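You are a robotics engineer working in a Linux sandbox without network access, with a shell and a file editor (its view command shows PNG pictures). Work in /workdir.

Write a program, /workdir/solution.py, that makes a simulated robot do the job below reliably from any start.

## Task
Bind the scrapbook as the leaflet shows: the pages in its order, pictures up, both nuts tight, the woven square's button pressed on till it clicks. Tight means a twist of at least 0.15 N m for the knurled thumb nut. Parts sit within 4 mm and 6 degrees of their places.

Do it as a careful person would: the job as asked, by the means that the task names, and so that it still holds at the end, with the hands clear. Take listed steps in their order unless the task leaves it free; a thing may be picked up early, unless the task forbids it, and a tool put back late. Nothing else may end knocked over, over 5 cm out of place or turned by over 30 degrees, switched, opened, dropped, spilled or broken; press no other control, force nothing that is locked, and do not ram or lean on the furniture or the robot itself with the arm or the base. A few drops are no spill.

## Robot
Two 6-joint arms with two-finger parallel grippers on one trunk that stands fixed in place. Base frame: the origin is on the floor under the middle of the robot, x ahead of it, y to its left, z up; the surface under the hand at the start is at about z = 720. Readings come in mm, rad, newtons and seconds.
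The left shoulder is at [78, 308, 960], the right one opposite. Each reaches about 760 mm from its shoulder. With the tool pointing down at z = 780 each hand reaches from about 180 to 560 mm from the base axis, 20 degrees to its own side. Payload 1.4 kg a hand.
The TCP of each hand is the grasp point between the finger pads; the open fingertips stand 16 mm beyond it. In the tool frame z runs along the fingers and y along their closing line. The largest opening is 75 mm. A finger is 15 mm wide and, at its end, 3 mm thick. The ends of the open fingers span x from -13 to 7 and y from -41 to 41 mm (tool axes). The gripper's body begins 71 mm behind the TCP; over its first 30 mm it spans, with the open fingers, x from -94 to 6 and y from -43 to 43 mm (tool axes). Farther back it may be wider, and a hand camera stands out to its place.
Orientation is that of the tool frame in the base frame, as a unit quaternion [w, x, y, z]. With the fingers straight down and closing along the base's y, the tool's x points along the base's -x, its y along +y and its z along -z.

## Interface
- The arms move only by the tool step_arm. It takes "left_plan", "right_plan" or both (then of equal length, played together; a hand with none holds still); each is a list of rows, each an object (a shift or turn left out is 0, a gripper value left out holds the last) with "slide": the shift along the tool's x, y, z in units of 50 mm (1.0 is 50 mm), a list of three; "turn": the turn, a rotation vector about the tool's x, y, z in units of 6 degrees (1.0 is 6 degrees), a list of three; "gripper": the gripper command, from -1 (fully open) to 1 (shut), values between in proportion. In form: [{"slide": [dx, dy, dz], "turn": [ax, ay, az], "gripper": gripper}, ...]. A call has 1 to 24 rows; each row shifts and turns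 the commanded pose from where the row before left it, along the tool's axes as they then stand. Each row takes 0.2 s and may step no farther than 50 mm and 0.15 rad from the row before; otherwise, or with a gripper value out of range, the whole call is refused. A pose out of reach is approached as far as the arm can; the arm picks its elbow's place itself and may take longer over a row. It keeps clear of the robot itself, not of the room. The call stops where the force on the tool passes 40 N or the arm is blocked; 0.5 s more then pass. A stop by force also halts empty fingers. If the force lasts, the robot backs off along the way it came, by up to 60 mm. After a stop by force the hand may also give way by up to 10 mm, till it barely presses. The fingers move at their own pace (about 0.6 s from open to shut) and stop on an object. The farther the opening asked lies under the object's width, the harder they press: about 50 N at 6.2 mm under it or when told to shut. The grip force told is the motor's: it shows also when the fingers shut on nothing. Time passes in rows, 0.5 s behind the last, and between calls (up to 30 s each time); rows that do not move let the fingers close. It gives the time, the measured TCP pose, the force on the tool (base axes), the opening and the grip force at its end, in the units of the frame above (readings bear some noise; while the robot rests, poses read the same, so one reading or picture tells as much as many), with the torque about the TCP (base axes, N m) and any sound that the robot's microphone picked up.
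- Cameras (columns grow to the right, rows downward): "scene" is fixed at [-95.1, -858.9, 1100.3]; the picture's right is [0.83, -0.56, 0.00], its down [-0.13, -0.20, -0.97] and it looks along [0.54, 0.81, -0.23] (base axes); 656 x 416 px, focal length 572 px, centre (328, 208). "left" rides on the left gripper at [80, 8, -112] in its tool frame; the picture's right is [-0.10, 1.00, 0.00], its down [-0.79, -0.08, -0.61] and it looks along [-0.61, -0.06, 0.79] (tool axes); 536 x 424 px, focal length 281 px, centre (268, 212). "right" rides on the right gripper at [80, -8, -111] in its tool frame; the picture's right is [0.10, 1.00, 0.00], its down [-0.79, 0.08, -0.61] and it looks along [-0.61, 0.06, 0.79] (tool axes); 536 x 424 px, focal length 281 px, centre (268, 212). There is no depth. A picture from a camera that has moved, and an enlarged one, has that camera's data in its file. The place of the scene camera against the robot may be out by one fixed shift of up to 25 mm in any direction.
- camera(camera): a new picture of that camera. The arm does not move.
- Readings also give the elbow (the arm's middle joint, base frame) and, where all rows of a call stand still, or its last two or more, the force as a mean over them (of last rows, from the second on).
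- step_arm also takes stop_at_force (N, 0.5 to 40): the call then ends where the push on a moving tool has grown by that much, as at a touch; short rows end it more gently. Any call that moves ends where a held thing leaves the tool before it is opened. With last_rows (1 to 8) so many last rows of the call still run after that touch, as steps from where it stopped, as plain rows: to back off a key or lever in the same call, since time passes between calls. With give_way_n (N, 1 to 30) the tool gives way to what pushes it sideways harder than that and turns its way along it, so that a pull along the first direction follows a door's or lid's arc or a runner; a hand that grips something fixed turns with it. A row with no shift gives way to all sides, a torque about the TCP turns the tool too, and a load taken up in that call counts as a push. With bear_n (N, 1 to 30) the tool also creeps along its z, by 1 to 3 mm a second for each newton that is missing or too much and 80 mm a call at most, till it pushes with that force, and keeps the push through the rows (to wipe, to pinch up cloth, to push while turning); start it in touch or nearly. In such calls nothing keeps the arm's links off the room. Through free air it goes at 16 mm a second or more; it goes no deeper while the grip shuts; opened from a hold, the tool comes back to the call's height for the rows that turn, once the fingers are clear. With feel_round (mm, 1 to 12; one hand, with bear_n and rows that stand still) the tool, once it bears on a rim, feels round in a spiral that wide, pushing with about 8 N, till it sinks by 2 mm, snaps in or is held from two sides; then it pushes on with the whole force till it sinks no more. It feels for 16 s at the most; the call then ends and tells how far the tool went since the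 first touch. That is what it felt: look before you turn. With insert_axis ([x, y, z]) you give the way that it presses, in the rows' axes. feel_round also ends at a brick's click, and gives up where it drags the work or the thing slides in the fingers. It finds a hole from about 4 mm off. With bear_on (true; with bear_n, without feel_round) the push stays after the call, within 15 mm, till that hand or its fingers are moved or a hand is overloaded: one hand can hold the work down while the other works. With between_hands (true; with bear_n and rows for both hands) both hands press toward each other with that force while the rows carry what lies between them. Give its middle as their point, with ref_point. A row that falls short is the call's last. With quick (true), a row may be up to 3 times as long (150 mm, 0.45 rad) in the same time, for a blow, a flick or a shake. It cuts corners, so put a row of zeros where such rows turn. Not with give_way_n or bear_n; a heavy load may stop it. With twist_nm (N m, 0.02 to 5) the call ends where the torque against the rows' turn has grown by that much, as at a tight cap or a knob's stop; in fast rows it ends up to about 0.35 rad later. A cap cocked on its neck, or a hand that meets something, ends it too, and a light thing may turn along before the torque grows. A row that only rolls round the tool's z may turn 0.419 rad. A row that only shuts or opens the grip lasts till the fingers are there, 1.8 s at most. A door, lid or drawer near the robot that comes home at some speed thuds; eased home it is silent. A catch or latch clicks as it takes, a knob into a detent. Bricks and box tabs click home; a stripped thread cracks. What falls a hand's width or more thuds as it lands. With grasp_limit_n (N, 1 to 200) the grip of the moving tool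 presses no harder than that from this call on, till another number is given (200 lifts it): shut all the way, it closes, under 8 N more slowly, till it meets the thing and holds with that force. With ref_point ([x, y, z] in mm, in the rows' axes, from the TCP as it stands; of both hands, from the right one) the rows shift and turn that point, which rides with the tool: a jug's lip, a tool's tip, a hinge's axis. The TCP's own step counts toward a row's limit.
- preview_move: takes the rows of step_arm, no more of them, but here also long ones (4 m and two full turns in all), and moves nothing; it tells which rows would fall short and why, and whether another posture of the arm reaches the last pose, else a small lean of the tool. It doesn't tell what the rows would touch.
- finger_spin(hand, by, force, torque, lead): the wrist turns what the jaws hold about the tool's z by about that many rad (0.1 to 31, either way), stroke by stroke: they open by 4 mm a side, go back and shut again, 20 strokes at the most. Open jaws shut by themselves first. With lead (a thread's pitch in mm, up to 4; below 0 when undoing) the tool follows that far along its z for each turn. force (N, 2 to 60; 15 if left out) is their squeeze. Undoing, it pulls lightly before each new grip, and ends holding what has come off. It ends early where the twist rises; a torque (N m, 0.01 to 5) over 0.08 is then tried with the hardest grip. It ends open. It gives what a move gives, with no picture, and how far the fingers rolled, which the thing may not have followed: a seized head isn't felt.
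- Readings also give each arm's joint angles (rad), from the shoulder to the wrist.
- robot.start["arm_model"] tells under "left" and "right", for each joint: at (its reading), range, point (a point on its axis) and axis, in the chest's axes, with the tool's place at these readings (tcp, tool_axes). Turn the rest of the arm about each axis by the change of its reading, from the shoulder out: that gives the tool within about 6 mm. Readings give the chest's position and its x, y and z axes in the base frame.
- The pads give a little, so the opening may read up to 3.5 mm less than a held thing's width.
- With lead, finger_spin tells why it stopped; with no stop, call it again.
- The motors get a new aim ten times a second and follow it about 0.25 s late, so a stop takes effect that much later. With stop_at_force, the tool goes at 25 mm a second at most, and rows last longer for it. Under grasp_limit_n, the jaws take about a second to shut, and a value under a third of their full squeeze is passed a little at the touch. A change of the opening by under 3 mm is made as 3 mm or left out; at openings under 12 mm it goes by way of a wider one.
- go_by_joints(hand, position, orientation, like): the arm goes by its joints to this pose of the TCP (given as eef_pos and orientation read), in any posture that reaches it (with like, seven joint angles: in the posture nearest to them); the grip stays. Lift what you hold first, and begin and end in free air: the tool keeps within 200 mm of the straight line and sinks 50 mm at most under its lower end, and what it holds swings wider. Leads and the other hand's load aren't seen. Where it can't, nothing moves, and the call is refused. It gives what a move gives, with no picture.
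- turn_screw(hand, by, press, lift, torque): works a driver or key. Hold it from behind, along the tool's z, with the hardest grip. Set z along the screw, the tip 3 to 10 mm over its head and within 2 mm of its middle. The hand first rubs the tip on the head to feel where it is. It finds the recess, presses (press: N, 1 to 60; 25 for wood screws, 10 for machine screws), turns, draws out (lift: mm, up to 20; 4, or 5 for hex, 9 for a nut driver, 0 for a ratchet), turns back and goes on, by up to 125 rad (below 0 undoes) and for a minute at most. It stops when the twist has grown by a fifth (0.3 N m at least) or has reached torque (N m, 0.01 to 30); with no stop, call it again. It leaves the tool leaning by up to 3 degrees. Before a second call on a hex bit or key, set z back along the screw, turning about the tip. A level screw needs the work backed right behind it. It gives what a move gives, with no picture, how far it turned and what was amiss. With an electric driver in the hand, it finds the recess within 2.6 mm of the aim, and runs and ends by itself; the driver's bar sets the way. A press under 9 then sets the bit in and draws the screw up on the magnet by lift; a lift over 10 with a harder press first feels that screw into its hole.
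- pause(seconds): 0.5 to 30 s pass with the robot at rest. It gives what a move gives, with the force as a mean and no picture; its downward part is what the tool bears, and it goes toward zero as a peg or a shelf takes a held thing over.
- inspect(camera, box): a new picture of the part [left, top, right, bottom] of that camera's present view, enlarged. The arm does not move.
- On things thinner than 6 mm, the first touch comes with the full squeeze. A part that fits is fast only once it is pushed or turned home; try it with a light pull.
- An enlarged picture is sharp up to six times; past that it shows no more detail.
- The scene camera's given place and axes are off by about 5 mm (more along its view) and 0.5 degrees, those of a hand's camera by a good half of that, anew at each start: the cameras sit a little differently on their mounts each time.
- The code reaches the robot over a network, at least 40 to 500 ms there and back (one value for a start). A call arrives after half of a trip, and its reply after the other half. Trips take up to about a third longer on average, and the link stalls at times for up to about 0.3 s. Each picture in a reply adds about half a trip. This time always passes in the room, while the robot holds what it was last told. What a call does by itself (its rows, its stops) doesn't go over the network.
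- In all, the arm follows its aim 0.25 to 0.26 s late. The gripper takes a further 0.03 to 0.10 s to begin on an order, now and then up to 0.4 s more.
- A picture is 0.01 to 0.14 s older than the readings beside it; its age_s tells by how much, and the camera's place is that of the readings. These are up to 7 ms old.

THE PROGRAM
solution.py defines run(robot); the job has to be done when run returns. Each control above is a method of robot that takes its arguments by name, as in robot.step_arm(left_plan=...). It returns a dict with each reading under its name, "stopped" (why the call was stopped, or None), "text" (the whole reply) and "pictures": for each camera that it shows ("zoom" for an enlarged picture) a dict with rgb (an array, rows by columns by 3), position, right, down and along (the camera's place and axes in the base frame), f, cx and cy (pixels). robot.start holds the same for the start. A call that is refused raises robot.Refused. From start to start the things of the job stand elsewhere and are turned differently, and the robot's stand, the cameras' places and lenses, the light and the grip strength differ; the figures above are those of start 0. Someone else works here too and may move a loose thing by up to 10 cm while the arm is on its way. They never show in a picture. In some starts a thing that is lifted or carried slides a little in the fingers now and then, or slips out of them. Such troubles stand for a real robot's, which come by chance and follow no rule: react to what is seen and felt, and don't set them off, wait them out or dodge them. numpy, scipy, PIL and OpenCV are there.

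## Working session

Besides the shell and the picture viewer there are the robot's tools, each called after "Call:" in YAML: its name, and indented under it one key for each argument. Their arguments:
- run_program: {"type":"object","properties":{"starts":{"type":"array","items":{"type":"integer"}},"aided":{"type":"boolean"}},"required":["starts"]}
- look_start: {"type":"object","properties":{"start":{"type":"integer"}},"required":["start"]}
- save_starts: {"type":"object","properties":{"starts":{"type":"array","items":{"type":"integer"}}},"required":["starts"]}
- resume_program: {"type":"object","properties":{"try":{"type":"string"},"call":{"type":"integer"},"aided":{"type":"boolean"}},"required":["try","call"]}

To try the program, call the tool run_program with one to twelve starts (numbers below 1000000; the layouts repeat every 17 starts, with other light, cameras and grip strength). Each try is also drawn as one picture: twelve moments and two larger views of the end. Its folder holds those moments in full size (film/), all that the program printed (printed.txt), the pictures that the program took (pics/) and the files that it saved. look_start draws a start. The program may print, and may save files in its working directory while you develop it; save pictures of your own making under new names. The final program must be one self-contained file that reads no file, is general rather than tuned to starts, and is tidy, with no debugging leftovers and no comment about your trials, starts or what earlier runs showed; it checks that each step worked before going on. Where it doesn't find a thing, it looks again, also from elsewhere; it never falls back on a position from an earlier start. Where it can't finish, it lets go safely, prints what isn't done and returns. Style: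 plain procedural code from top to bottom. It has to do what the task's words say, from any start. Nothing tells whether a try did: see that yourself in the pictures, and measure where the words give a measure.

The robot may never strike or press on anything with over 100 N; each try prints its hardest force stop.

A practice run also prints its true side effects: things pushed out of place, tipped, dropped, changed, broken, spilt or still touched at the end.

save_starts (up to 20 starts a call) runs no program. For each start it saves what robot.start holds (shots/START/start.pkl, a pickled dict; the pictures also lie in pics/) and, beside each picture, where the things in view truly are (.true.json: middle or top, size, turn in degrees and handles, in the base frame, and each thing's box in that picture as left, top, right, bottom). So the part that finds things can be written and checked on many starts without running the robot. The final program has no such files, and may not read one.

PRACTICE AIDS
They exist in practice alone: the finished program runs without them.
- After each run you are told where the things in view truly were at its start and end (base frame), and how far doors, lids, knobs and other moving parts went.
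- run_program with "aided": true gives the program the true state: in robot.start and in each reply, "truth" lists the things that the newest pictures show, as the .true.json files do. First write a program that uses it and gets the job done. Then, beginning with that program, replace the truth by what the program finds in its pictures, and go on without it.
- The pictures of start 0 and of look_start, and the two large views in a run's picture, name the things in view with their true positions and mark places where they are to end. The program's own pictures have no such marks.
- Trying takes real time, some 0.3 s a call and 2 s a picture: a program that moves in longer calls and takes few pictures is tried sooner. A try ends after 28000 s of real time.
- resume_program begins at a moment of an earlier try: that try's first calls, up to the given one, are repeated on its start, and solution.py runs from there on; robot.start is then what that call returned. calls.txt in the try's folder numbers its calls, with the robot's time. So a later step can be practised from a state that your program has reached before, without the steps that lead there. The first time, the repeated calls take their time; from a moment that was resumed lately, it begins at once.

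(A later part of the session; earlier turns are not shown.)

Call:
run_program:
  starts: [102,103,104,105,106,107,108,112,113,116,117,118]

```text
start 102: the program ran to its end; ended at 2032 s after 965 calls; force stops 0; side effects: none; picture: runs/032_start102/film.png
truly, at the start (base frame, mm): red scrapbook page middle [466.0, -358.0, 797.0], turned 180.0 degrees; spine spacer middle [435.0, 170.0, 735.0], turned -91.0 degrees; orange scrapbook page middle [298.0, -358.0, 797.0], turned 180.0 degrees; spine spacer middle [435.0, 126.0, 735.0], turned -90.0 degrees; yellow scrapbook page middle [382.0, -358.0, 797.0], turned 180.0 degrees; spine spacer middle [435.0, 82.0, 735.0], turned -89.0 degrees; green scrapbook page middle [424.0, -358.0, 797.0], turned -180.0 degrees; spine spacer middle [435.0, 38.0, 735.0], turned -91.0 degrees; purple scrapbook page middle [340.0, -358.0, 797.0], turned -180.0 degrees; spine spacer middle [435.0, -6.0, 735.0], turned -90.0 degrees; scrapbook front cover middle [505.0, -358.0, 792.0], turned 180.0 degrees; woven square middle [320.0, 147.0, 737.0], turned -86.0 degrees; wooden button middle [560.0, 172.0, 725.0], turned -17.0 degrees; knurled thumb nut middle [311.0, -205.0, 726.0], turned 41.0 degrees; knurled thumb nut middle [476.0, -212.0, 726.0], turned -25.0 degrees; scrapbook back cover middle [395.0, -133.0, 756.0], turned -90.0 degrees
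truly, at the end (base frame, mm): red scrapbook page middle [396.0, -143.0, 742.0], turned -90.0 degrees; spine spacer middle [394.0, -81.0, 762.0], turned -90.0 degrees; orange scrapbook page middle [396.0, -143.0, 747.0], turned -90.0 degrees; yellow scrapbook page middle [395.0, -142.0, 752.0], turned -90.0 degrees; green scrapbook page middle [395.0, -142.0, 757.0], turned -90.0 degrees; purple scrapbook page middle [396.0, -142.0, 762.0], turned -90.0 degrees; scrapbook front cover middle [395.0, -133.0, 771.0], turned -90.0 degrees; woven square middle [320.0, 147.0, 737.0], turned -86.0 degrees; wooden button middle [560.0, 172.0, 725.0], turned -17.0 degrees; knurled thumb nut middle [367.0, -81.0, 773.0], turned -142.0 degrees; knurled thumb nut middle [423.0, -81.0, 775.0], turned 174.0 degrees; short stem middle [440.0, -498.0, 771.0], turned -90.0 degrees; rose calyx middle [355.0, -505.0, 725.0], turned -90.0 degrees; short stem middle [440.0, -548.0, 770.0], turned -90.0 degrees; yellow bead middle [280.0, -563.0, 727.0], turned 0.0 degrees; large petal cup middle [355.0, -593.0, 733.0], turned -90.0 degrees
Nut 1 is tight: 0.28 N m.
Not done: nut, square, button.
t 2032 calls 965

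start 103: the program ran to its end; ended at 2252 s after 1177 calls; force stops 0; side effects: none; picture: runs/032_start103/film.png
truly, at the start (base frame, mm): red scrapbook page middle [416.0, -308.0, 797.0], turned 180.0 degrees; spine spacer middle [385.0, 220.0, 735.0], turned -91.0 degrees; orange scrapbook page middle [248.0, -308.0, 797.0], turned -180.0 degrees; spine spacer middle [385.0, 176.0, 735.0], turned -90.0 degrees; yellow scrapbook page middle [332.0, -308.0, 797.0], turned 180.0 degrees; spine spacer middle [385.0, 132.0, 735.0], turned -89.0 degrees; green scrapbook page middle [374.0, -308.0, 797.0], turned -180.0 degrees; spine spacer middle [378.0, 81.0, 735.0], turned -92.0 degrees; purple scrapbook page middle [290.0, -308.0, 797.0], turned -180.0 degrees; spine spacer middle [385.0, 44.0, 735.0], turned -90.0 degrees; scrapbook front cover middle [455.0, -308.0, 792.0], turned 180.0 degrees; woven square middle [270.0, 197.0, 737.0], turned -86.0 degrees; wooden button middle [465.0, 230.0, 725.0], turned -165.0 degrees; knurled thumb nut middle [259.0, 16.0, 726.0], turned -52.0 degrees; knurled thumb nut middle [558.0, 247.0, 726.0], turned 136.0 degrees; scrapbook back cover middle [345.0, -83.0, 756.0], turned -90.0 degrees
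truly, at the end (base frame, mm): red scrapbook page middle [346.0, -93.0, 742.0], turned -90.0 degrees; orange scrapbook page middle [347.0, -92.0, 747.0], turned -89.0 degrees; yellow scrapbook page middle [346.0, -91.0, 752.0], turned -90.0 degrees; green scrapbook page middle [345.0, -91.0, 757.0], turned -90.0 degrees; purple scrapbook page middle [345.0, -92.0, 762.0], turned -91.0 degrees; scrapbook front cover middle [344.0, -84.0, 771.0], turned -90.0 degrees; woven square middle [345.0, -97.0, 769.0], turned -90.0 degrees; wooden button middle [344.0, -98.0, 776.0], turned 175.0 degrees; knurled thumb nut middle [317.0, -31.0, 773.0], turned -120.0 degrees; knurled thumb nut middle [373.0, -31.0, 773.0], turned 11.0 degrees; short stem middle [390.0, -448.0, 771.0], turned -90.0 degrees; short stem middle [390.0, -498.0, 770.0], turned -90.0 degrees; rose calyx middle [305.0, -455.0, 725.0], turned -90.0 degrees; yellow bead middle [230.0, -513.0, 727.0], turned 0.0 degrees; short stem middle [390.0, -548.0, 770.0], turned -90.0 degrees; large petal cup middle [305.0, -543.0, 733.0], turned -90.0 degrees
Nut 1 is tight: 0.27 N m.
Nut 2 is tight: 0.28 N m.
The scrapbook is bound.
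t 2251 calls 1177

start 104: the program ran to its end; ended at 2563 s after 1542 calls; force stops 0; side effects: none; picture: runs/032_start104/film.png
truly, at the start (base frame, mm): red scrapbook page middle [566.0, -258.0, 797.0], turned 180.0 degrees; spine spacer middle [535.0, 270.0, 735.0], turned -91.0 degrees; orange scrapbook page middle [398.0, -258.0, 797.0], turned 180.0 degrees; spine spacer middle [535.0, 226.0, 735.0], turned -90.0 degrees; yellow scrapbook page middle [482.0, -258.0, 797.0], turned 180.0 degrees; spine spacer middle [535.0, 182.0, 735.0], turned -89.0 degrees; spine spacer middle [535.0, 138.0, 735.0], turned -91.0 degrees; purple scrapbook page middle [440.0, -258.0, 797.0], turned -180.0 degrees; spine spacer middle [535.0, 94.0, 735.0], turned -90.0 degrees; scrapbook front cover middle [605.0, -258.0, 792.0], turned 180.0 degrees; woven square middle [414.0, 240.0, 737.0], turned -88.0 degrees; wooden button middle [572.0, 0.0, 725.0], turned 11.0 degrees; knurled thumb nut middle [598.0, -125.0, 726.0], turned -134.0 degrees; knurled thumb nut middle [701.0, 245.0, 726.0], turned -42.0 degrees; yellow bead middle [380.0, -463.0, 727.0], turned 0.0 degrees; yellow bead middle [380.0, -513.0, 727.0], turned 0.0 degrees
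truly, at the end (base frame, mm): red scrapbook page middle [495.0, -43.0, 742.0], turned -91.0 degrees; orange scrapbook page middle [495.0, -41.0, 747.0], turned -90.0 degrees; yellow scrapbook page middle [495.0, -41.0, 752.0], turned -91.0 degrees; green scrapbook page middle [494.0, -42.0, 757.0], turned -90.0 degrees; purple scrapbook page middle [495.0, -42.0, 762.0], turned -90.0 degrees; scrapbook front cover middle [495.0, -32.0, 771.0], turned -89.0 degrees; woven square middle [495.0, -46.0, 769.0], turned -89.0 degrees; wooden button middle [572.0, 0.0, 725.0], turned 11.0 degrees; knurled thumb nut middle [467.0, 20.0, 773.0], turned 154.0 degrees; knurled thumb nut middle [523.0, 19.0, 773.0], turned -82.0 degrees; yellow bead middle [380.0, -463.0, 727.0], turned 0.0 degrees; yellow bead middle [380.0, -513.0, 727.0], turned 0.0 degrees; rose calyx middle [455.0, -405.0, 725.0], turned -90.0 degrees; large petal cup middle [455.0, -493.0, 733.0], turned -90.0 degrees; yellow bead middle [380.0, -563.0, 727.0], turned 0.0 degrees; short stem middle [540.0, -448.0, 770.0], turned -90.0 degrees
Nut 1 is tight: 0.27 N m.
Nut 2 is tight: 0.29 N m.
Not done: button.
t 2563 calls 1542

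start 105: the program ran to its end; ended at 1884 s after 1064 calls; force stops 0; side effects: none; picture: runs/032_start105/film.png
truly, at the start (base frame, mm): red scrapbook page middle [466.0, -158.0, 797.0], turned 180.0 degrees; spine spacer middle [435.0, 370.0, 735.0], turned -91.0 degrees; spine spacer middle [435.0, 326.0, 735.0], turned -90.0 degrees; yellow scrapbook page middle [382.0, -158.0, 797.0], turned 180.0 degrees; spine spacer middle [435.0, 282.0, 735.0], turned -89.0 degrees; green scrapbook page middle [424.0, -158.0, 797.0], turned -180.0 degrees; spine spacer middle [435.0, 238.0, 735.0], turned -91.0 degrees; purple scrapbook page middle [340.0, -158.0, 797.0], turned -180.0 degrees; spine spacer middle [435.0, 194.0, 735.0], turned -90.0 degrees; scrapbook front cover middle [505.0, -158.0, 792.0], turned 180.0 degrees; woven square middle [320.0, 347.0, 737.0], turned -86.0 degrees; wooden button middle [284.0, 265.0, 725.0], turned 137.0 degrees; knurled thumb nut middle [506.0, 179.0, 726.0], turned -129.0 degrees; knurled thumb nut middle [285.0, 16.0, 726.0], turned 92.0 degrees; long stem middle [440.0, -448.0, 791.0], turned -90.0 degrees; short stem middle [440.0, -398.0, 770.0], turned -90.0 degrees
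truly, at the end (base frame, mm): red scrapbook page middle [396.0, 59.0, 742.0], turned -90.0 degrees; orange scrapbook page middle [396.0, 59.0, 747.0], turned -90.0 degrees; spine spacer middle [395.0, 118.0, 748.0], turned -90.0 degrees; yellow scrapbook page middle [395.0, 59.0, 752.0], turned -91.0 degrees; green scrapbook page middle [394.0, 58.0, 757.0], turned -92.0 degrees; spine spacer middle [395.0, 118.0, 743.0], turned -90.0 degrees; purple scrapbook page middle [396.0, 59.0, 762.0], turned -90.0 degrees; spine spacer middle [395.0, 118.0, 753.0], turned -90.0 degrees; scrapbook front cover middle [395.0, 67.0, 771.0], turned -90.0 degrees; woven square middle [394.0, 52.0, 769.0], turned -91.0 degrees; wooden button middle [395.0, 53.0, 776.0], turned -153.0 degrees; knurled thumb nut middle [423.0, 119.0, 773.0], turned 99.0 degrees; knurled thumb nut middle [367.0, 120.0, 773.0], turned 105.0 degrees; yellow bead middle [280.0, -413.0, 727.0], turned 0.0 degrees; yellow bead middle [280.0, -363.0, 727.0], turned 0.0 degrees; yellow bead middle [280.0, -463.0, 727.0], turned 0.0 degrees
Nut 1 is tight: 0.27 N m.
Nut 2 is tight: 0.29 N m.
The scrapbook is bound.
t 1884 calls 1064

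start 106: the program ran to its end; ended at 711 s after 335 calls; force stops 0; side effects: none; picture: runs/032_start106/film.png
truly, at the start (base frame, mm): red scrapbook page middle [516.0, -308.0, 797.0], turned 180.0 degrees; spine spacer middle [485.0, 220.0, 735.0], turned -91.0 degrees; orange scrapbook page middle [348.0, -308.0, 797.0], turned 180.0 degrees; spine spacer middle [485.0, 176.0, 735.0], turned -90.0 degrees; yellow scrapbook page middle [432.0, -308.0, 797.0], turned 180.0 degrees; spine spacer middle [485.0, 132.0, 735.0], turned -89.0 degrees; green scrapbook page middle [474.0, -308.0, 797.0], turned -180.0 degrees; spine spacer middle [485.0, 88.0, 735.0], turned -91.0 degrees; purple scrapbook page middle [390.0, -308.0, 797.0], turned -180.0 degrees; spine spacer middle [485.0, 44.0, 735.0], turned -90.0 degrees; scrapbook front cover middle [555.0, -308.0, 792.0], turned 180.0 degrees; woven square middle [374.0, 195.0, 737.0], turned -78.0 degrees; wooden button middle [352.0, 118.0, 725.0], turned -148.0 degrees; knurled thumb nut middle [291.0, 234.0, 726.0], turned 166.0 degrees; knurled thumb nut middle [351.0, -10.0, 726.0], turned -17.0 degrees; yellow bead middle [330.0, -563.0, 727.0], turned 0.0 degrees
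truly, at the end (base frame, mm): red scrapbook page middle [446.0, -91.0, 742.0], turned -90.0 degrees; spine spacer middle [485.0, 220.0, 735.0], turned -91.0 degrees; orange scrapbook page middle [445.0, -92.0, 747.0], turned -89.0 degrees; spine spacer middle [445.0, -32.0, 747.0], turned -90.0 degrees; yellow scrapbook page middle [446.0, -91.0, 752.0], turned -90.0 degrees; spine spacer middle [444.0, -30.0, 743.0], turned -90.0 degrees; green scrapbook page middle [474.0, -308.0, 797.0], turned -180.0 degrees; spine spacer middle [485.0, 88.0, 735.0], turned -91.0 degrees; purple scrapbook page middle [390.0, -308.0, 797.0], turned -180.0 degrees; spine spacer middle [448.0, -47.0, 754.0], turned 87.0 degrees; scrapbook front cover middle [555.0, -308.0, 792.0], turned 180.0 degrees; woven square middle [374.0, 195.0, 737.0], turned -78.0 degrees; wooden button middle [352.0, 118.0, 725.0], turned -148.0 degrees; knurled thumb nut middle [291.0, 234.0, 726.0], turned 166.0 degrees; knurled thumb nut middle [351.0, -10.0, 726.0], turned -17.0 degrees; yellow bead middle [330.0, -513.0, 727.0], turned 0.0 degrees
Not done: spacer, green page, spacer, purple page, spacer, cover, nut, nut, square, button.
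t 711 calls 335

start 107: the program ran to its end; ended at 1931 s after 1067 calls; force stops 0; side effects: none; picture: runs/032_start107/film.png
truly, at the start (base frame, mm): red scrapbook page middle [516.0, -158.0, 797.0], turned 180.0 degrees; spine spacer middle [485.0, 370.0, 735.0], turned -91.0 degrees; orange scrapbook page middle [348.0, -158.0, 797.0], turned 180.0 degrees; spine spacer middle [485.0, 326.0, 735.0], turned -90.0 degrees; yellow scrapbook page middle [432.0, -158.0, 797.0], turned 180.0 degrees; spine spacer middle [485.0, 282.0, 735.0], turned -89.0 degrees; green scrapbook page middle [474.0, -158.0, 797.0], turned -180.0 degrees; spine spacer middle [485.0, 238.0, 735.0], turned -91.0 degrees; purple scrapbook page middle [390.0, -158.0, 797.0], turned -180.0 degrees; spine spacer middle [485.0, 194.0, 735.0], turned -90.0 degrees; scrapbook front cover middle [555.0, -158.0, 792.0], turned 180.0 degrees; woven square middle [365.0, 346.0, 737.0], turned -83.0 degrees; wooden button middle [374.0, 256.0, 725.0], turned 109.0 degrees; knurled thumb nut middle [550.0, 20.0, 726.0], turned 8.0 degrees; knurled thumb nut middle [364.0, 67.0, 726.0], turned 7.0 degrees; yellow bead middle [330.0, -413.0, 727.0], turned 0.0 degrees
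truly, at the end (base frame, mm): red scrapbook page middle [459.0, 60.0, 745.0], turned -86.0 degrees; spine spacer middle [453.0, 122.0, 766.0], turned -87.0 degrees; orange scrapbook page middle [458.0, 61.0, 750.0], turned -87.0 degrees; yellow scrapbook page middle [457.0, 61.0, 755.0], turned -87.0 degrees; green scrapbook page middle [457.0, 61.0, 760.0], turned -87.0 degrees; purple scrapbook page middle [458.0, 61.0, 765.0], turned -86.0 degrees; scrapbook front cover middle [456.0, 69.0, 774.0], turned -87.0 degrees; woven square middle [365.0, 346.0, 737.0], turned -83.0 degrees; wooden button middle [374.0, 256.0, 725.0], turned 109.0 degrees; knurled thumb nut middle [465.0, 124.0, 777.0], turned 22.0 degrees; knurled thumb nut middle [424.0, 120.0, 774.0], turned 94.0 degrees; yellow bead middle [330.0, -413.0, 727.0], turned 0.0 degrees; yellow bead middle [330.0, -363.0, 727.0], turned 0.0 degrees; yellow bead middle [330.0, -463.0, 727.0], turned 0.0 degrees; large petal cup middle [405.0, -393.0, 733.0], turned -90.0 degrees; middle petal cup middle [405.0, -478.0, 733.0], turned -90.0 degrees
Nut 1 is tight: 0.27 N m.
Not done: nut, square, button.
t 1931 calls 1067

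start 108: the program ran to its end; ended at 2153 s after 1145 calls; force stops 0; side effects: none; picture: runs/032_start108/film.png
truly, at the start (base frame, mm): red scrapbook page middle [566.0, -258.0, 797.0], turned 180.0 degrees; spine spacer middle [535.0, 270.0, 735.0], turned -91.0 degrees; orange scrapbook page middle [398.0, -258.0, 797.0], turned 180.0 degrees; spine spacer middle [535.0, 226.0, 735.0], turned -90.0 degrees; yellow scrapbook page middle [482.0, -258.0, 797.0], turned 180.0 degrees; spine spacer middle [535.0, 182.0, 735.0], turned -89.0 degrees; green scrapbook page middle [524.0, -258.0, 797.0], turned -180.0 degrees; spine spacer middle [535.0, 138.0, 735.0], turned -91.0 degrees; purple scrapbook page middle [440.0, -258.0, 797.0], turned -180.0 degrees; spine spacer middle [535.0, 94.0, 735.0], turned -90.0 degrees; scrapbook front cover middle [605.0, -258.0, 792.0], turned 180.0 degrees; woven square middle [420.0, 247.0, 737.0], turned -86.0 degrees; wooden button middle [614.0, 121.0, 725.0], turned 107.0 degrees; knurled thumb nut middle [375.0, 227.0, 726.0], turned 171.0 degrees; knurled thumb nut middle [392.0, -112.0, 726.0], turned 2.0 degrees; scrapbook back cover middle [495.0, -33.0, 756.0], turned -90.0 degrees
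truly, at the end (base frame, mm): red scrapbook page middle [496.0, -42.0, 742.0], turned -91.0 degrees; orange scrapbook page middle [496.0, -42.0, 747.0], turned -90.0 degrees; spine spacer middle [495.0, 19.0, 743.0], turned -90.0 degrees; yellow scrapbook page middle [494.0, -42.0, 752.0], turned -91.0 degrees; spine spacer middle [495.0, 19.0, 748.0], turned -90.0 degrees; green scrapbook page middle [494.0, -42.0, 757.0], turned -91.0 degrees; spine spacer middle [495.0, 19.0, 757.0], turned -90.0 degrees; purple scrapbook page middle [496.0, -42.0, 762.0], turned -91.0 degrees; spine spacer middle [496.0, 19.0, 752.0], turned -91.0 degrees; scrapbook front cover middle [495.0, -33.0, 771.0], turned -91.0 degrees; woven square middle [495.0, -47.0, 769.0], turned -90.0 degrees; wooden button middle [495.0, -47.0, 776.0], turned 127.0 degrees; knurled thumb nut middle [523.0, 19.0, 773.0], turned 75.0 degrees; knurled thumb nut middle [467.0, 20.0, 773.0], turned -34.0 degrees; yellow bead middle [380.0, -463.0, 727.0], turned 0.0 degrees; yellow bead middle [380.0, -513.0, 727.0], turned 0.0 degrees
Nut 1 is tight: 0.30 N m.
Nut 2 is tight: 0.28 N m.
The scrapbook is bound.
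t 2153 calls 1145

start 112: the program ran to its end; ended at 1799 s after 869 calls; force stops 0; side effects: none; picture: runs/032_start112/film.png
truly, at the start (base frame, mm): red scrapbook page middle [516.0, -308.0, 797.0], turned 180.0 degrees; spine spacer middle [485.0, 220.0, 735.0], turned -91.0 degrees; orange scrapbook page middle [348.0, -308.0, 797.0], turned 180.0 degrees; spine spacer middle [485.0, 176.0, 735.0], turned -90.0 degrees; yellow scrapbook page middle [432.0, -308.0, 797.0], turned 180.0 degrees; spine spacer middle [485.0, 132.0, 735.0], turned -89.0 degrees; green scrapbook page middle [474.0, -308.0, 797.0], turned -180.0 degrees; spine spacer middle [485.0, 88.0, 735.0], turned -91.0 degrees; purple scrapbook page middle [390.0, -308.0, 797.0], turned -180.0 degrees; spine spacer middle [485.0, 44.0, 735.0], turned -90.0 degrees; scrapbook front cover middle [555.0, -308.0, 792.0], turned 180.0 degrees; woven square middle [378.0, 195.0, 737.0], turned -87.0 degrees; wooden button middle [530.0, -9.0, 725.0], turned 140.0 degrees; knurled thumb nut middle [647.0, 225.0, 726.0], turned -25.0 degrees; knurled thumb nut middle [380.0, -203.0, 726.0], turned 127.0 degrees; scrapbook back cover middle [445.0, -83.0, 756.0], turned -90.0 degrees
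truly, at the end (base frame, mm): red scrapbook page middle [446.0, -93.0, 742.0], turned -90.0 degrees; orange scrapbook page middle [446.0, -92.0, 747.0], turned -90.0 degrees; yellow scrapbook page middle [445.0, -91.0, 752.0], turned -90.0 degrees; green scrapbook page middle [445.0, -92.0, 757.0], turned -90.0 degrees; purple scrapbook page middle [447.0, -92.0, 762.0], turned -89.0 degrees; spine spacer middle [445.0, -31.0, 757.0], turned -89.0 degrees; scrapbook front cover middle [445.0, -82.0, 771.0], turned -90.0 degrees; woven square middle [378.0, 195.0, 737.0], turned -87.0 degrees; wooden button middle [530.0, -9.0, 725.0], turned 140.0 degrees; knurled thumb nut middle [417.0, -31.0, 773.0], turned -22.0 degrees; knurled thumb nut middle [473.0, -31.0, 778.0], turned 51.0 degrees; yellow bead middle [330.0, -513.0, 727.0], turned 0.0 degrees; rose calyx middle [405.0, -455.0, 725.0], turned -90.0 degrees; short stem middle [490.0, -448.0, 771.0], turned -90.0 degrees; yellow bead middle [330.0, -563.0, 727.0], turned 0.0 degrees; short stem middle [490.0, -498.0, 770.0], turned -90.0 degrees
Nut 1 is tight: 0.27 N m.
Not done: nut, square, button.
t 1798 calls 869

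start 113: the program ran to its end; ended at 2207 s after 1374 calls; force stops 0; side effects: none; picture: runs/032_start113/film.png
truly, at the start (base frame, mm): red scrapbook page middle [566.0, -258.0, 797.0], turned 180.0 degrees; spine spacer middle [535.0, 270.0, 735.0], turned -91.0 degrees; orange scrapbook page middle [398.0, -258.0, 797.0], turned 180.0 degrees; spine spacer middle [535.0, 226.0, 735.0], turned -90.0 degrees; yellow scrapbook page middle [482.0, -258.0, 797.0], turned 180.0 degrees; spine spacer middle [535.0, 182.0, 735.0], turned -89.0 degrees; green scrapbook page middle [524.0, -258.0, 797.0], turned -180.0 degrees; spine spacer middle [535.0, 138.0, 735.0], turned -91.0 degrees; purple scrapbook page middle [440.0, -258.0, 797.0], turned -180.0 degrees; spine spacer middle [535.0, 94.0, 735.0], turned -90.0 degrees; scrapbook front cover middle [605.0, -258.0, 792.0], turned 180.0 degrees; woven square middle [420.0, 247.0, 737.0], turned -86.0 degrees; wooden button middle [345.0, 73.0, 725.0], turned -176.0 degrees; knurled thumb nut middle [411.0, 201.0, 726.0], turned -180.0 degrees; knurled thumb nut middle [580.0, -126.0, 726.0], turned 167.0 degrees; yellow bead middle [380.0, -563.0, 727.0], turned 0.0 degrees
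truly, at the end (base frame, mm): red scrapbook page middle [495.0, -42.0, 742.0], turned -91.0 degrees; orange scrapbook page middle [495.0, -42.0, 747.0], turned -90.0 degrees; spine spacer middle [494.0, 19.0, 748.0], turned -90.0 degrees; yellow scrapbook page middle [495.0, -41.0, 752.0], turned -90.0 degrees; spine spacer middle [494.0, 19.0, 743.0], turned -90.0 degrees; green scrapbook page middle [495.0, -42.0, 757.0], turned -90.0 degrees; purple scrapbook page middle [495.0, -41.0, 762.0], turned -90.0 degrees; spine spacer middle [495.0, 19.0, 752.0], turned -90.0 degrees; scrapbook front cover middle [495.0, -32.0, 771.0], turned -90.0 degrees; woven square middle [495.0, -46.0, 769.0], turned -89.0 degrees; wooden button middle [495.0, -46.0, 776.0], turned 164.0 degrees; knurled thumb nut middle [523.0, 20.0, 773.0], turned -160.0 degrees; knurled thumb nut middle [467.0, 20.0, 773.0], turned 110.0 degrees; yellow bead middle [380.0, -463.0, 727.0], turned 0.0 degrees; yellow bead middle [380.0, -513.0, 727.0], turned 0.0 degrees; yellow bead middle [380.0, -563.0, 727.0], turned 0.0 degrees
Nut 1 is tight: 0.30 N m.
Nut 2 is tight: 0.27 N m.
The scrapbook is bound.
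t 2207 calls 1374

start 116: the program ran to its end; ended at 2475 s after 1407 calls; force stops 0; side effects: none; picture: runs/032_start116/film.png
truly, at the start (base frame, mm): red scrapbook page middle [516.0, -308.0, 797.0], turned 180.0 degrees; spine spacer middle [485.0, 220.0, 735.0], turned -91.0 degrees; orange scrapbook page middle [348.0, -308.0, 797.0], turned 180.0 degrees; spine spacer middle [485.0, 176.0, 735.0], turned -90.0 degrees; yellow scrapbook page middle [432.0, -308.0, 797.0], turned 180.0 degrees; spine spacer middle [485.0, 132.0, 735.0], turned -89.0 degrees; green scrapbook page middle [474.0, -308.0, 797.0], turned -180.0 degrees; spine spacer middle [485.0, 88.0, 735.0], turned -91.0 degrees; purple scrapbook page middle [390.0, -308.0, 797.0], turned -180.0 degrees; spine spacer middle [485.0, 44.0, 735.0], turned -90.0 degrees; scrapbook front cover middle [555.0, -308.0, 792.0], turned 180.0 degrees; woven square middle [370.0, 197.0, 737.0], turned -86.0 degrees; wooden button middle [601.0, 152.0, 725.0], turned 43.0 degrees; knurled thumb nut middle [694.0, 161.0, 726.0], turned 74.0 degrees; knurled thumb nut middle [326.0, 269.0, 726.0], turned 77.0 degrees; scrapbook back cover middle [445.0, -83.0, 756.0], turned -90.0 degrees
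truly, at the end (base frame, mm): red scrapbook page middle [447.0, -91.0, 742.0], turned -89.0 degrees; orange scrapbook page middle [446.0, -91.0, 747.0], turned -89.0 degrees; spine spacer middle [445.0, -32.0, 743.0], turned -91.0 degrees; yellow scrapbook page middle [447.0, -91.0, 752.0], turned -89.0 degrees; spine spacer middle [445.0, -30.0, 748.0], turned -89.0 degrees; green scrapbook page middle [445.0, -91.0, 757.0], turned -90.0 degrees; spine spacer middle [445.0, -32.0, 757.0], turned -91.0 degrees; purple scrapbook page middle [446.0, -91.0, 762.0], turned -90.0 degrees; spine spacer middle [445.0, -32.0, 753.0], turned -90.0 degrees; scrapbook front cover middle [445.0, -82.0, 771.0], turned -90.0 degrees; woven square middle [445.0, -97.0, 769.0], turned -90.0 degrees; wooden button middle [445.0, -96.0, 776.0], turned -17.0 degrees; knurled thumb nut middle [473.0, -31.0, 773.0], turned 56.0 degrees; knurled thumb nut middle [417.0, -31.0, 773.0], turned 93.0 degrees; yellow bead middle [330.0, -513.0, 727.0], turned 0.0 degrees; rose calyx middle [405.0, -455.0, 725.0], turned -90.0 degrees
Nut 1 is tight: 0.27 N m.
Nut 2 is tight: 0.29 N m.
The scrapbook is bound.
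t 2475 calls 1407

start 117: the program ran to its end; ended at 1993 s after 1137 calls; force stops 0; side effects: none; picture: runs/032_start117/film.png
truly, at the start (base frame, mm): red scrapbook page middle [566.0, -208.0, 797.0], turned 180.0 degrees; spine spacer middle [535.0, 320.0, 735.0], turned -91.0 degrees; orange scrapbook page middle [398.0, -208.0, 797.0], turned 180.0 degrees; spine spacer middle [535.0, 276.0, 735.0], turned -90.0 degrees; yellow scrapbook page middle [482.0, -208.0, 797.0], turned 180.0 degrees; spine spacer middle [535.0, 232.0, 735.0], turned -89.0 degrees; green scrapbook page middle [524.0, -208.0, 797.0], turned -180.0 degrees; spine spacer middle [535.0, 188.0, 735.0], turned -91.0 degrees; purple scrapbook page middle [440.0, -208.0, 797.0], turned -180.0 degrees; spine spacer middle [535.0, 144.0, 735.0], turned -90.0 degrees; scrapbook front cover middle [605.0, -208.0, 792.0], turned 180.0 degrees; woven square middle [420.0, 297.0, 737.0], turned -86.0 degrees; wooden button middle [600.0, -63.0, 725.0], turned 32.0 degrees; knurled thumb nut middle [485.0, 135.0, 726.0], turned 63.0 degrees; knurled thumb nut middle [550.0, -80.0, 726.0], turned -177.0 degrees; rose calyx middle [455.0, -355.0, 725.0], turned -90.0 degrees
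truly, at the end (base frame, mm): red scrapbook page middle [496.0, 9.0, 742.0], turned -90.0 degrees; orange scrapbook page middle [495.0, 9.0, 747.0], turned -90.0 degrees; yellow scrapbook page middle [496.0, 9.0, 752.0], turned -90.0 degrees; spine spacer middle [495.0, 70.0, 753.0], turned -90.0 degrees; green scrapbook page middle [493.0, 9.0, 757.0], turned -91.0 degrees; spine spacer middle [495.0, 69.0, 757.0], turned -90.0 degrees; purple scrapbook page middle [495.0, 9.0, 762.0], turned -90.0 degrees; spine spacer middle [495.0, 69.0, 748.0], turned -90.0 degrees; scrapbook front cover middle [495.0, 18.0, 771.0], turned -91.0 degrees; woven square middle [494.0, 4.0, 769.0], turned -90.0 degrees; wooden button middle [495.0, 4.0, 776.0], turned 13.0 degrees; knurled thumb nut middle [467.0, 70.0, 773.0], turned -5.0 degrees; knurled thumb nut middle [523.0, 69.0, 773.0], turned 70.0 degrees; yellow bead middle [380.0, -413.0, 727.0], turned 0.0 degrees; yellow bead middle [380.0, -463.0, 727.0], turned 0.0 degrees; yellow bead middle [380.0, -513.0, 727.0], turned 0.0 degrees
Nut 1 is tight: 0.30 N m.
Nut 2 is tight: 0.28 N m.
The scrapbook is bound.
t 1993 calls 1137

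start 118: the program ran to its end; ended at 310 s after 150 calls; force stops 0; side effects: none; picture: runs/032_start118/film.png
truly, at the start (base frame, mm): red scrapbook page middle [566.0, -308.0, 797.0], turned 180.0 degrees; spine spacer middle [535.0, 220.0, 735.0], turned -91.0 degrees; orange scrapbook page middle [398.0, -308.0, 797.0], turned 180.0 degrees; spine spacer middle [535.0, 176.0, 735.0], turned -90.0 degrees; yellow scrapbook page middle [482.0, -308.0, 797.0], turned 180.0 degrees; spine spacer middle [535.0, 132.0, 735.0], turned -89.0 degrees; green scrapbook page middle [524.0, -308.0, 797.0], turned -180.0 degrees; spine spacer middle [535.0, 88.0, 735.0], turned -91.0 degrees; purple scrapbook page middle [440.0, -308.0, 797.0], turned -180.0 degrees; spine spacer middle [535.0, 44.0, 735.0], turned -90.0 degrees; scrapbook front cover middle [605.0, -308.0, 792.0], turned 180.0 degrees; woven square middle [421.0, 204.0, 737.0], turned -85.0 degrees; wooden button middle [374.0, 70.0, 725.0], turned -138.0 degrees; knurled thumb nut middle [384.0, -134.0, 726.0], turned -119.0 degrees; knurled thumb nut middle [572.0, -48.0, 726.0], turned 68.0 degrees; yellow bead middle [380.0, -563.0, 727.0], turned 0.0 degrees
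truly, at the end (base frame, mm): red scrapbook page middle [492.0, -4.0, 767.0], turned -97.0 degrees; spine spacer middle [535.0, 220.0, 735.0], turned -91.0 degrees; orange scrapbook page middle [398.0, -308.0, 797.0], turned 180.0 degrees; spine spacer middle [535.0, 176.0, 735.0], turned -90.0 degrees; yellow scrapbook page middle [482.0, -308.0, 797.0], turned 180.0 degrees; spine spacer middle [535.0, 132.0, 735.0], turned -89.0 degrees; green scrapbook page middle [523.0, -308.0, 797.0], turned -180.0 degrees; spine spacer middle [535.0, 88.0, 735.0], turned -91.0 degrees; purple scrapbook page middle [440.0, -308.0, 797.0], turned -180.0 degrees; spine spacer middle [540.0, 63.0, 735.0], turned -96.0 degrees; scrapbook front cover middle [605.0, -308.0, 792.0], turned 180.0 degrees; woven square middle [421.0, 204.0, 737.0], turned -85.0 degrees; wooden button middle [374.0, 70.0, 725.0], turned -138.0 degrees; knurled thumb nut middle [384.0, -134.0, 726.0], turned -119.0 degrees; knurled thumb nut middle [572.0, -48.0, 726.0], turned 68.0 degrees; yellow bead middle [380.0, -513.0, 727.0], turned 0.0 degrees
Not done: red page, spacer, orange page, spacer, yellow page, spacer, green page, spacer, purple page, spacer, cover, nut, nut, square, button.
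t 310 calls 150
```

```bash
cd /workdir
for s in 118 106; do echo == $s; cut -c1-170 runs/032_start$s/notes.txt | tail -48; done
```

```text
== 118
 140 p038 leaflet 0.7975248694419861 211 0.0
 140 p038 checkpoint 00cal call 72
 140 p038 ---- red
 151 p040 red score 0.93 share 0.81 [  73.89 -225.69   -0.36]
 171 p040   grip red 3.7 59.6
 171 p040 lifted 3.7 0 [-0.5, -0.7, 0.0] [0. 0. 0. 0. 0. 0.]
 172 p040 lifted 3.7 0.0 [2.8, -0.6, -0.2] [ 1.59 -0.89  3.5  -0.01  0.33 -0.06]
 174 p040 lifted 3.7 0.0 [3.0, 0.0, -2.3] [ 1.08 -0.14  7.79 -0.01 -0.01  0.08]
 175 p040 lifted 3.7 0.0 [4.3, -0.8, -0.8] [ 3.33  0.18 18.87 -0.15 -0.81  0.03]
 176 p040 lifted 3.7 2.5 [-0.9, 0.5, -1.4] [-4.64 -0.88 20.94  0.07  0.73 -0.11]
 178 p040 lifted 3.7 1.25 [-5.4, -0.3, -1.4] [ 2.56 -0.04 43.67 -0.13 -2.25 -0.06]
 198 p042 watch left eye [-59. 180. 293.] share 0.78 [-0.37  1.87  2.42 -0.83 -0.01  0.13]
 201 p043   seen 0.94 [  3.82 -10.57  50.25 -26.17   0.53  -0.25] moved [ 3.1  -9.65 -2.08]
 201 p044   seen 0.94 [  3.95 -11.01  49.54 -26.36   0.4   -0.23] moved [ 0.13 -0.44 -0.71]
 206 p045   seen 0.90 [ -0.79   0.67  37.77 -26.51   0.3    0.04] moved [-0.19  0.65  0.45]
 206 p045   dip 0 [0. 0.] [0. 0. 0.] [-3.  -1.5  2.7]
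 210 p046   seen 0.88 [ -0.31   0.27  37.47 -26.5    0.22   0.04] moved [-0.14 -0.08 -0.12]
 210 p046   dip 1 [0. 0.] [ 0.63 -0.54  0.02] [-3.7 -1.9  1.5]
 213 p046 stopped: stopped in row 11 (right hand): the held thing left the tool; the commanded pose is now the measured one
 213 p046 ---- red
 213 p046 LOST right 0.0 3.7
 232 p050 ---- red
 256 p054 ---- red
 278 p058 ---- red
 301 p062 checkpoint 01red call 148
== 106
 470 p079 lifted 3.7 0.0 [-1.3, 0.9, -1.1] [ 0.16  1.02  7.66  0.07 -0.08 -0.01]
 472 p079 lifted 3.7 0.0 [0.1, 0.9, -2.5] [ 0.23 -0.42 15.96 -0.16 -0.02  0.16]
 473 p079 lifted 3.7 0.0 [-0.6, 0.4, -1.9] [-0.91  0.6  24.13  0.09  0.08 -0.07]
 497 p081 watch left eye [-36. 147. 246.] share 0.66 [-2.18 -1.66  0.51  0.28 -0.16  0.04]
 501 p082   seen 0.89 [  0.12  -2.57  48.53 -26.67   0.72   0.12] moved [ 2.57 -1.1  -0.91]
 501 p083   seen 0.91 [  0.17  -2.88  47.95 -26.96   0.62   0.08] moved [ 0.05 -0.31 -0.58]
 507 p084   seen 0.83 [ -1.29   0.38  32.36 -26.23   0.35   0.27] moved [-0.24 -0.36  0.19]
 507 p084   dip 0 [0. 0.] [0. 0. 0.] [-1.1 -1.2  0.9]
 520 p085 laid 0.90 [-0.01  1.47  1.09 -0.07 -0.11  0.37]
 520 p085 checkpoint 05yellow call 238
 520 p085 ---- spacer
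 529 p087 spacer score 1.00 share 0.83 [ 40.41 127.83  -3.72   0.02  -0.09  -0.18]
 540 p089   near 0.95 [ 1.27  1.29 -0.2  -0.03  0.09  0.38]
 548 p089   grip spacer 15.2 18.5
 560 p091 watch right eye [  86. -244.  171.] share 0.53 [-0.2  -5.82  5.9  -0.41  0.87 -0.17]
 563 p092   seen 0.91 [-0.45  2.47 47.58 -0.61 -0.72 -0.7 ] moved [-0.41  2.3  -4.07]
 563 p093   seen 0.92 [-0.78  3.58 47.09 -0.82 -0.8  -0.97] moved [-0.32  1.11 -0.49]
 568 p094   seen 0.90 [ 0.56 -0.14 34.37  0.09 -0.13 -0.16] moved [0.55 0.36 0.34]
 570 p095   seen 0.91 [ 0.65 -0.04 34.18  0.12 -0.3   0.1 ] moved [-0.45 -0.54  0.32]
 570 p095   dip 0 [0. 0.] [0. 0. 0.] [-1.1  0.3  5.1]
 578 p096 laid 0.54 [ 2.25 -1.16 -3.47  0.7  -0.66 -0.07]
 586 p098 watch right eye [  39. -147.  200.] share 0.51 [-0.5   1.37  0.69 -0.02 -0.18 -0.02]
 586 p099 laid 0.53 [ 0.38  0.68 -1.8   1.06 -1.05 -1.02]
 602 p099   rub [-1.22 -1.21 -1.18] [-2.5, -2.6, 2.8]
 603 p099   rub [-1.65 -0.53 -0.36] [3.6, 1.1, 1.7]
 605 p099   rub [-0.37 -3.09 -1.29] [-2.3, -0.9, 3.1]
 606 p099   rub [-1.31 -0.81 -1.18] [-0.7, -2.2, 3.1]
 608 p099   rub [-0.07 -2.78 -0.62] [2.9, 1.6, 2.8]
 609 p099   rub [-1.53 -1.22 -1.32] [-2.1, -1.5, 3.5]
 620 p101 watch right eye [  40. -147.  200.] share 0.51 [ 0.28  0.16  0.65 -0.09 -0.14 -0.17]
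 620 p102 laid 0.53 [ 0.49  0.78 -1.92  0.71 -1.04 -1.02]
 636 p102   rub [-0.53 -0.51 -1.31] [-3.5, -2.1, 3.4]
 637 p102   rub [-0.63  0.29 -0.34] [3.7, 1.6, 1.2]
 638 p102   rub [ 1.03 -1.97 -0.92] [-1.4, -0.6, 2.6]
 640 p102   rub [-0.53  0.18 -0.44] [1.7, 0.3, 1.5]
 642 p102   rub [ 0.73 -1.48 -0.35] [3.4, 1.7, 2.8]
 643 p102   rub [-0.83 -0.12 -0.84] [-1.0, -1.6, 1.8]
 659 p104 watch left eye [-36. 147. 216.] share 0.54 [-2.03  0.58  0.68 -0.17 -0.07  0.  ]
 659 p105 laid 0.45 [-0.49  1.89 -0.35 -1.16  1.88  0.01]
 683 p105   rub [-0.24  0.09 -1.06] [-2.4, -1.3, 3.0]
 685 p105   rub [-0.43  0.57 -0.46] [2.8, 1.4, 1.4]
 686 p105   rub [ 0.73 -1.81 -1.13] [-2.3, -1.5, 1.7]
 688 p105   rub [-0.92  0.77 -1.17] [-2.5, -1.3, 2.8]
 689 p105   rub [ 0.82 -1.5  -0.76] [2.8, 1.8, 3.6]
 691 p105   rub [-0.83  0.46 -1.37] [-1.8, -1.8, 3.6]
 705 p107 watch left eye [-37. 147. 214.] share 0.54 [-2.11  0.67  0.55 -0.21  0.01  0.06]
 705 p108 laid 0.44 [-0.52  1.81 -0.15 -1.46  2.08 -0.15]
 705 p108 checkpoint 06spacer call 334
```

```bash
cd /workdir && grep -hE "LOST|heard|stopped|lack|out of" runs/032_start*/notes.txt | grep -v "torque grew" | cut -c1-200 | wc -l; for d in runs/032_start*; do echo == $d; grep -E "LOST|heard|stopped|lack|out of" $d/notes.txt | grep -v "torque grew" | cut -c1-170 | head -12; done
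```

```text
13
== runs/032_start102
1578 p213 stopped: stopped in row 8 (right hand): the held thing left the tool; the commanded pose is now the measured one
== runs/032_start103
== runs/032_start104
 235 p050 lack right 0.2533025280742631
== runs/032_start105
1299 p186 stopped: stopped in row 13 (left hand): the held thing left the tool; the commanded pose is now the measured one
1876 p253 heard snap
== runs/032_start106
== runs/032_start107
== runs/032_start108
 240 p051 lack right 0.1663054127843111
2143 p293 heard snap
== runs/032_start112
== runs/032_start113
 200 p050 lack right 0.16981102159554418
1153 p185 stopped: stopped in row 19 (left hand): the held thing left the tool; the commanded pose is now the measured one
1271 p190 stopped: stopped in row 21 (left hand): the held thing left the tool; the commanded pose is now the measured one
== runs/032_start116
2464 p416 heard snap
== runs/032_start117
 243 p050 lack right 0.07830439346698626
== runs/032_start118
 213 p046 stopped: stopped in row 11 (right hand): the held thing left the tool; the commanded pose is now the measured one
 213 p046 LOST right 0.0 3.7
```

```bash
cd /workdir && ls && wc -l src/*.py
```

```text
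__pycache__
an1.py
an10.py
an11.py
an12.py
an13.py
an14.py
an15.py
an16.py
an17.py
an18.py
an2.py
an3.py
an4.py
an5.py
an6.py
an7.py
an8.py
an9.py
base.py
chk.py
cks.txt
dips.py
ed.py
kin.py
mk.sh
mont.py
obs1.pkl
off.py
pics
plot.py
runs
search1.py
search2.py
search3.py
shots
solution.py
src
src_bak_0131
start0
t1.py
t2.py
v1.py
v2.py
x1.py
x10.py
x11.py
x12.py
x13.py
x14.py
x15.py
x16.py
x17.py
x2.py
x3.py
x4.py
x5.py
x6.py
x7.py
x8.py
x9.py
   59 src/dev.py
  294 src/s1_core.py
  205 src/s2_plan.py
  258 src/s3_vision.py
  149 src/s4_calib.py
   87 src/s5_parts.py
  216 src/s6_hold.py
  212 src/s7_pages.py
  138 src/s8_nuts.py
  110 src/s9_top.py
   15 src/t_cal.py
    4 src/t_cover.py
   23 src/t_drift.py
   11 src/t_full.py
   12 src/t_motion.py
   92 src/t_nut.py
   10 src/t_page.py
   34 src/t_push.py
 1929 total
```

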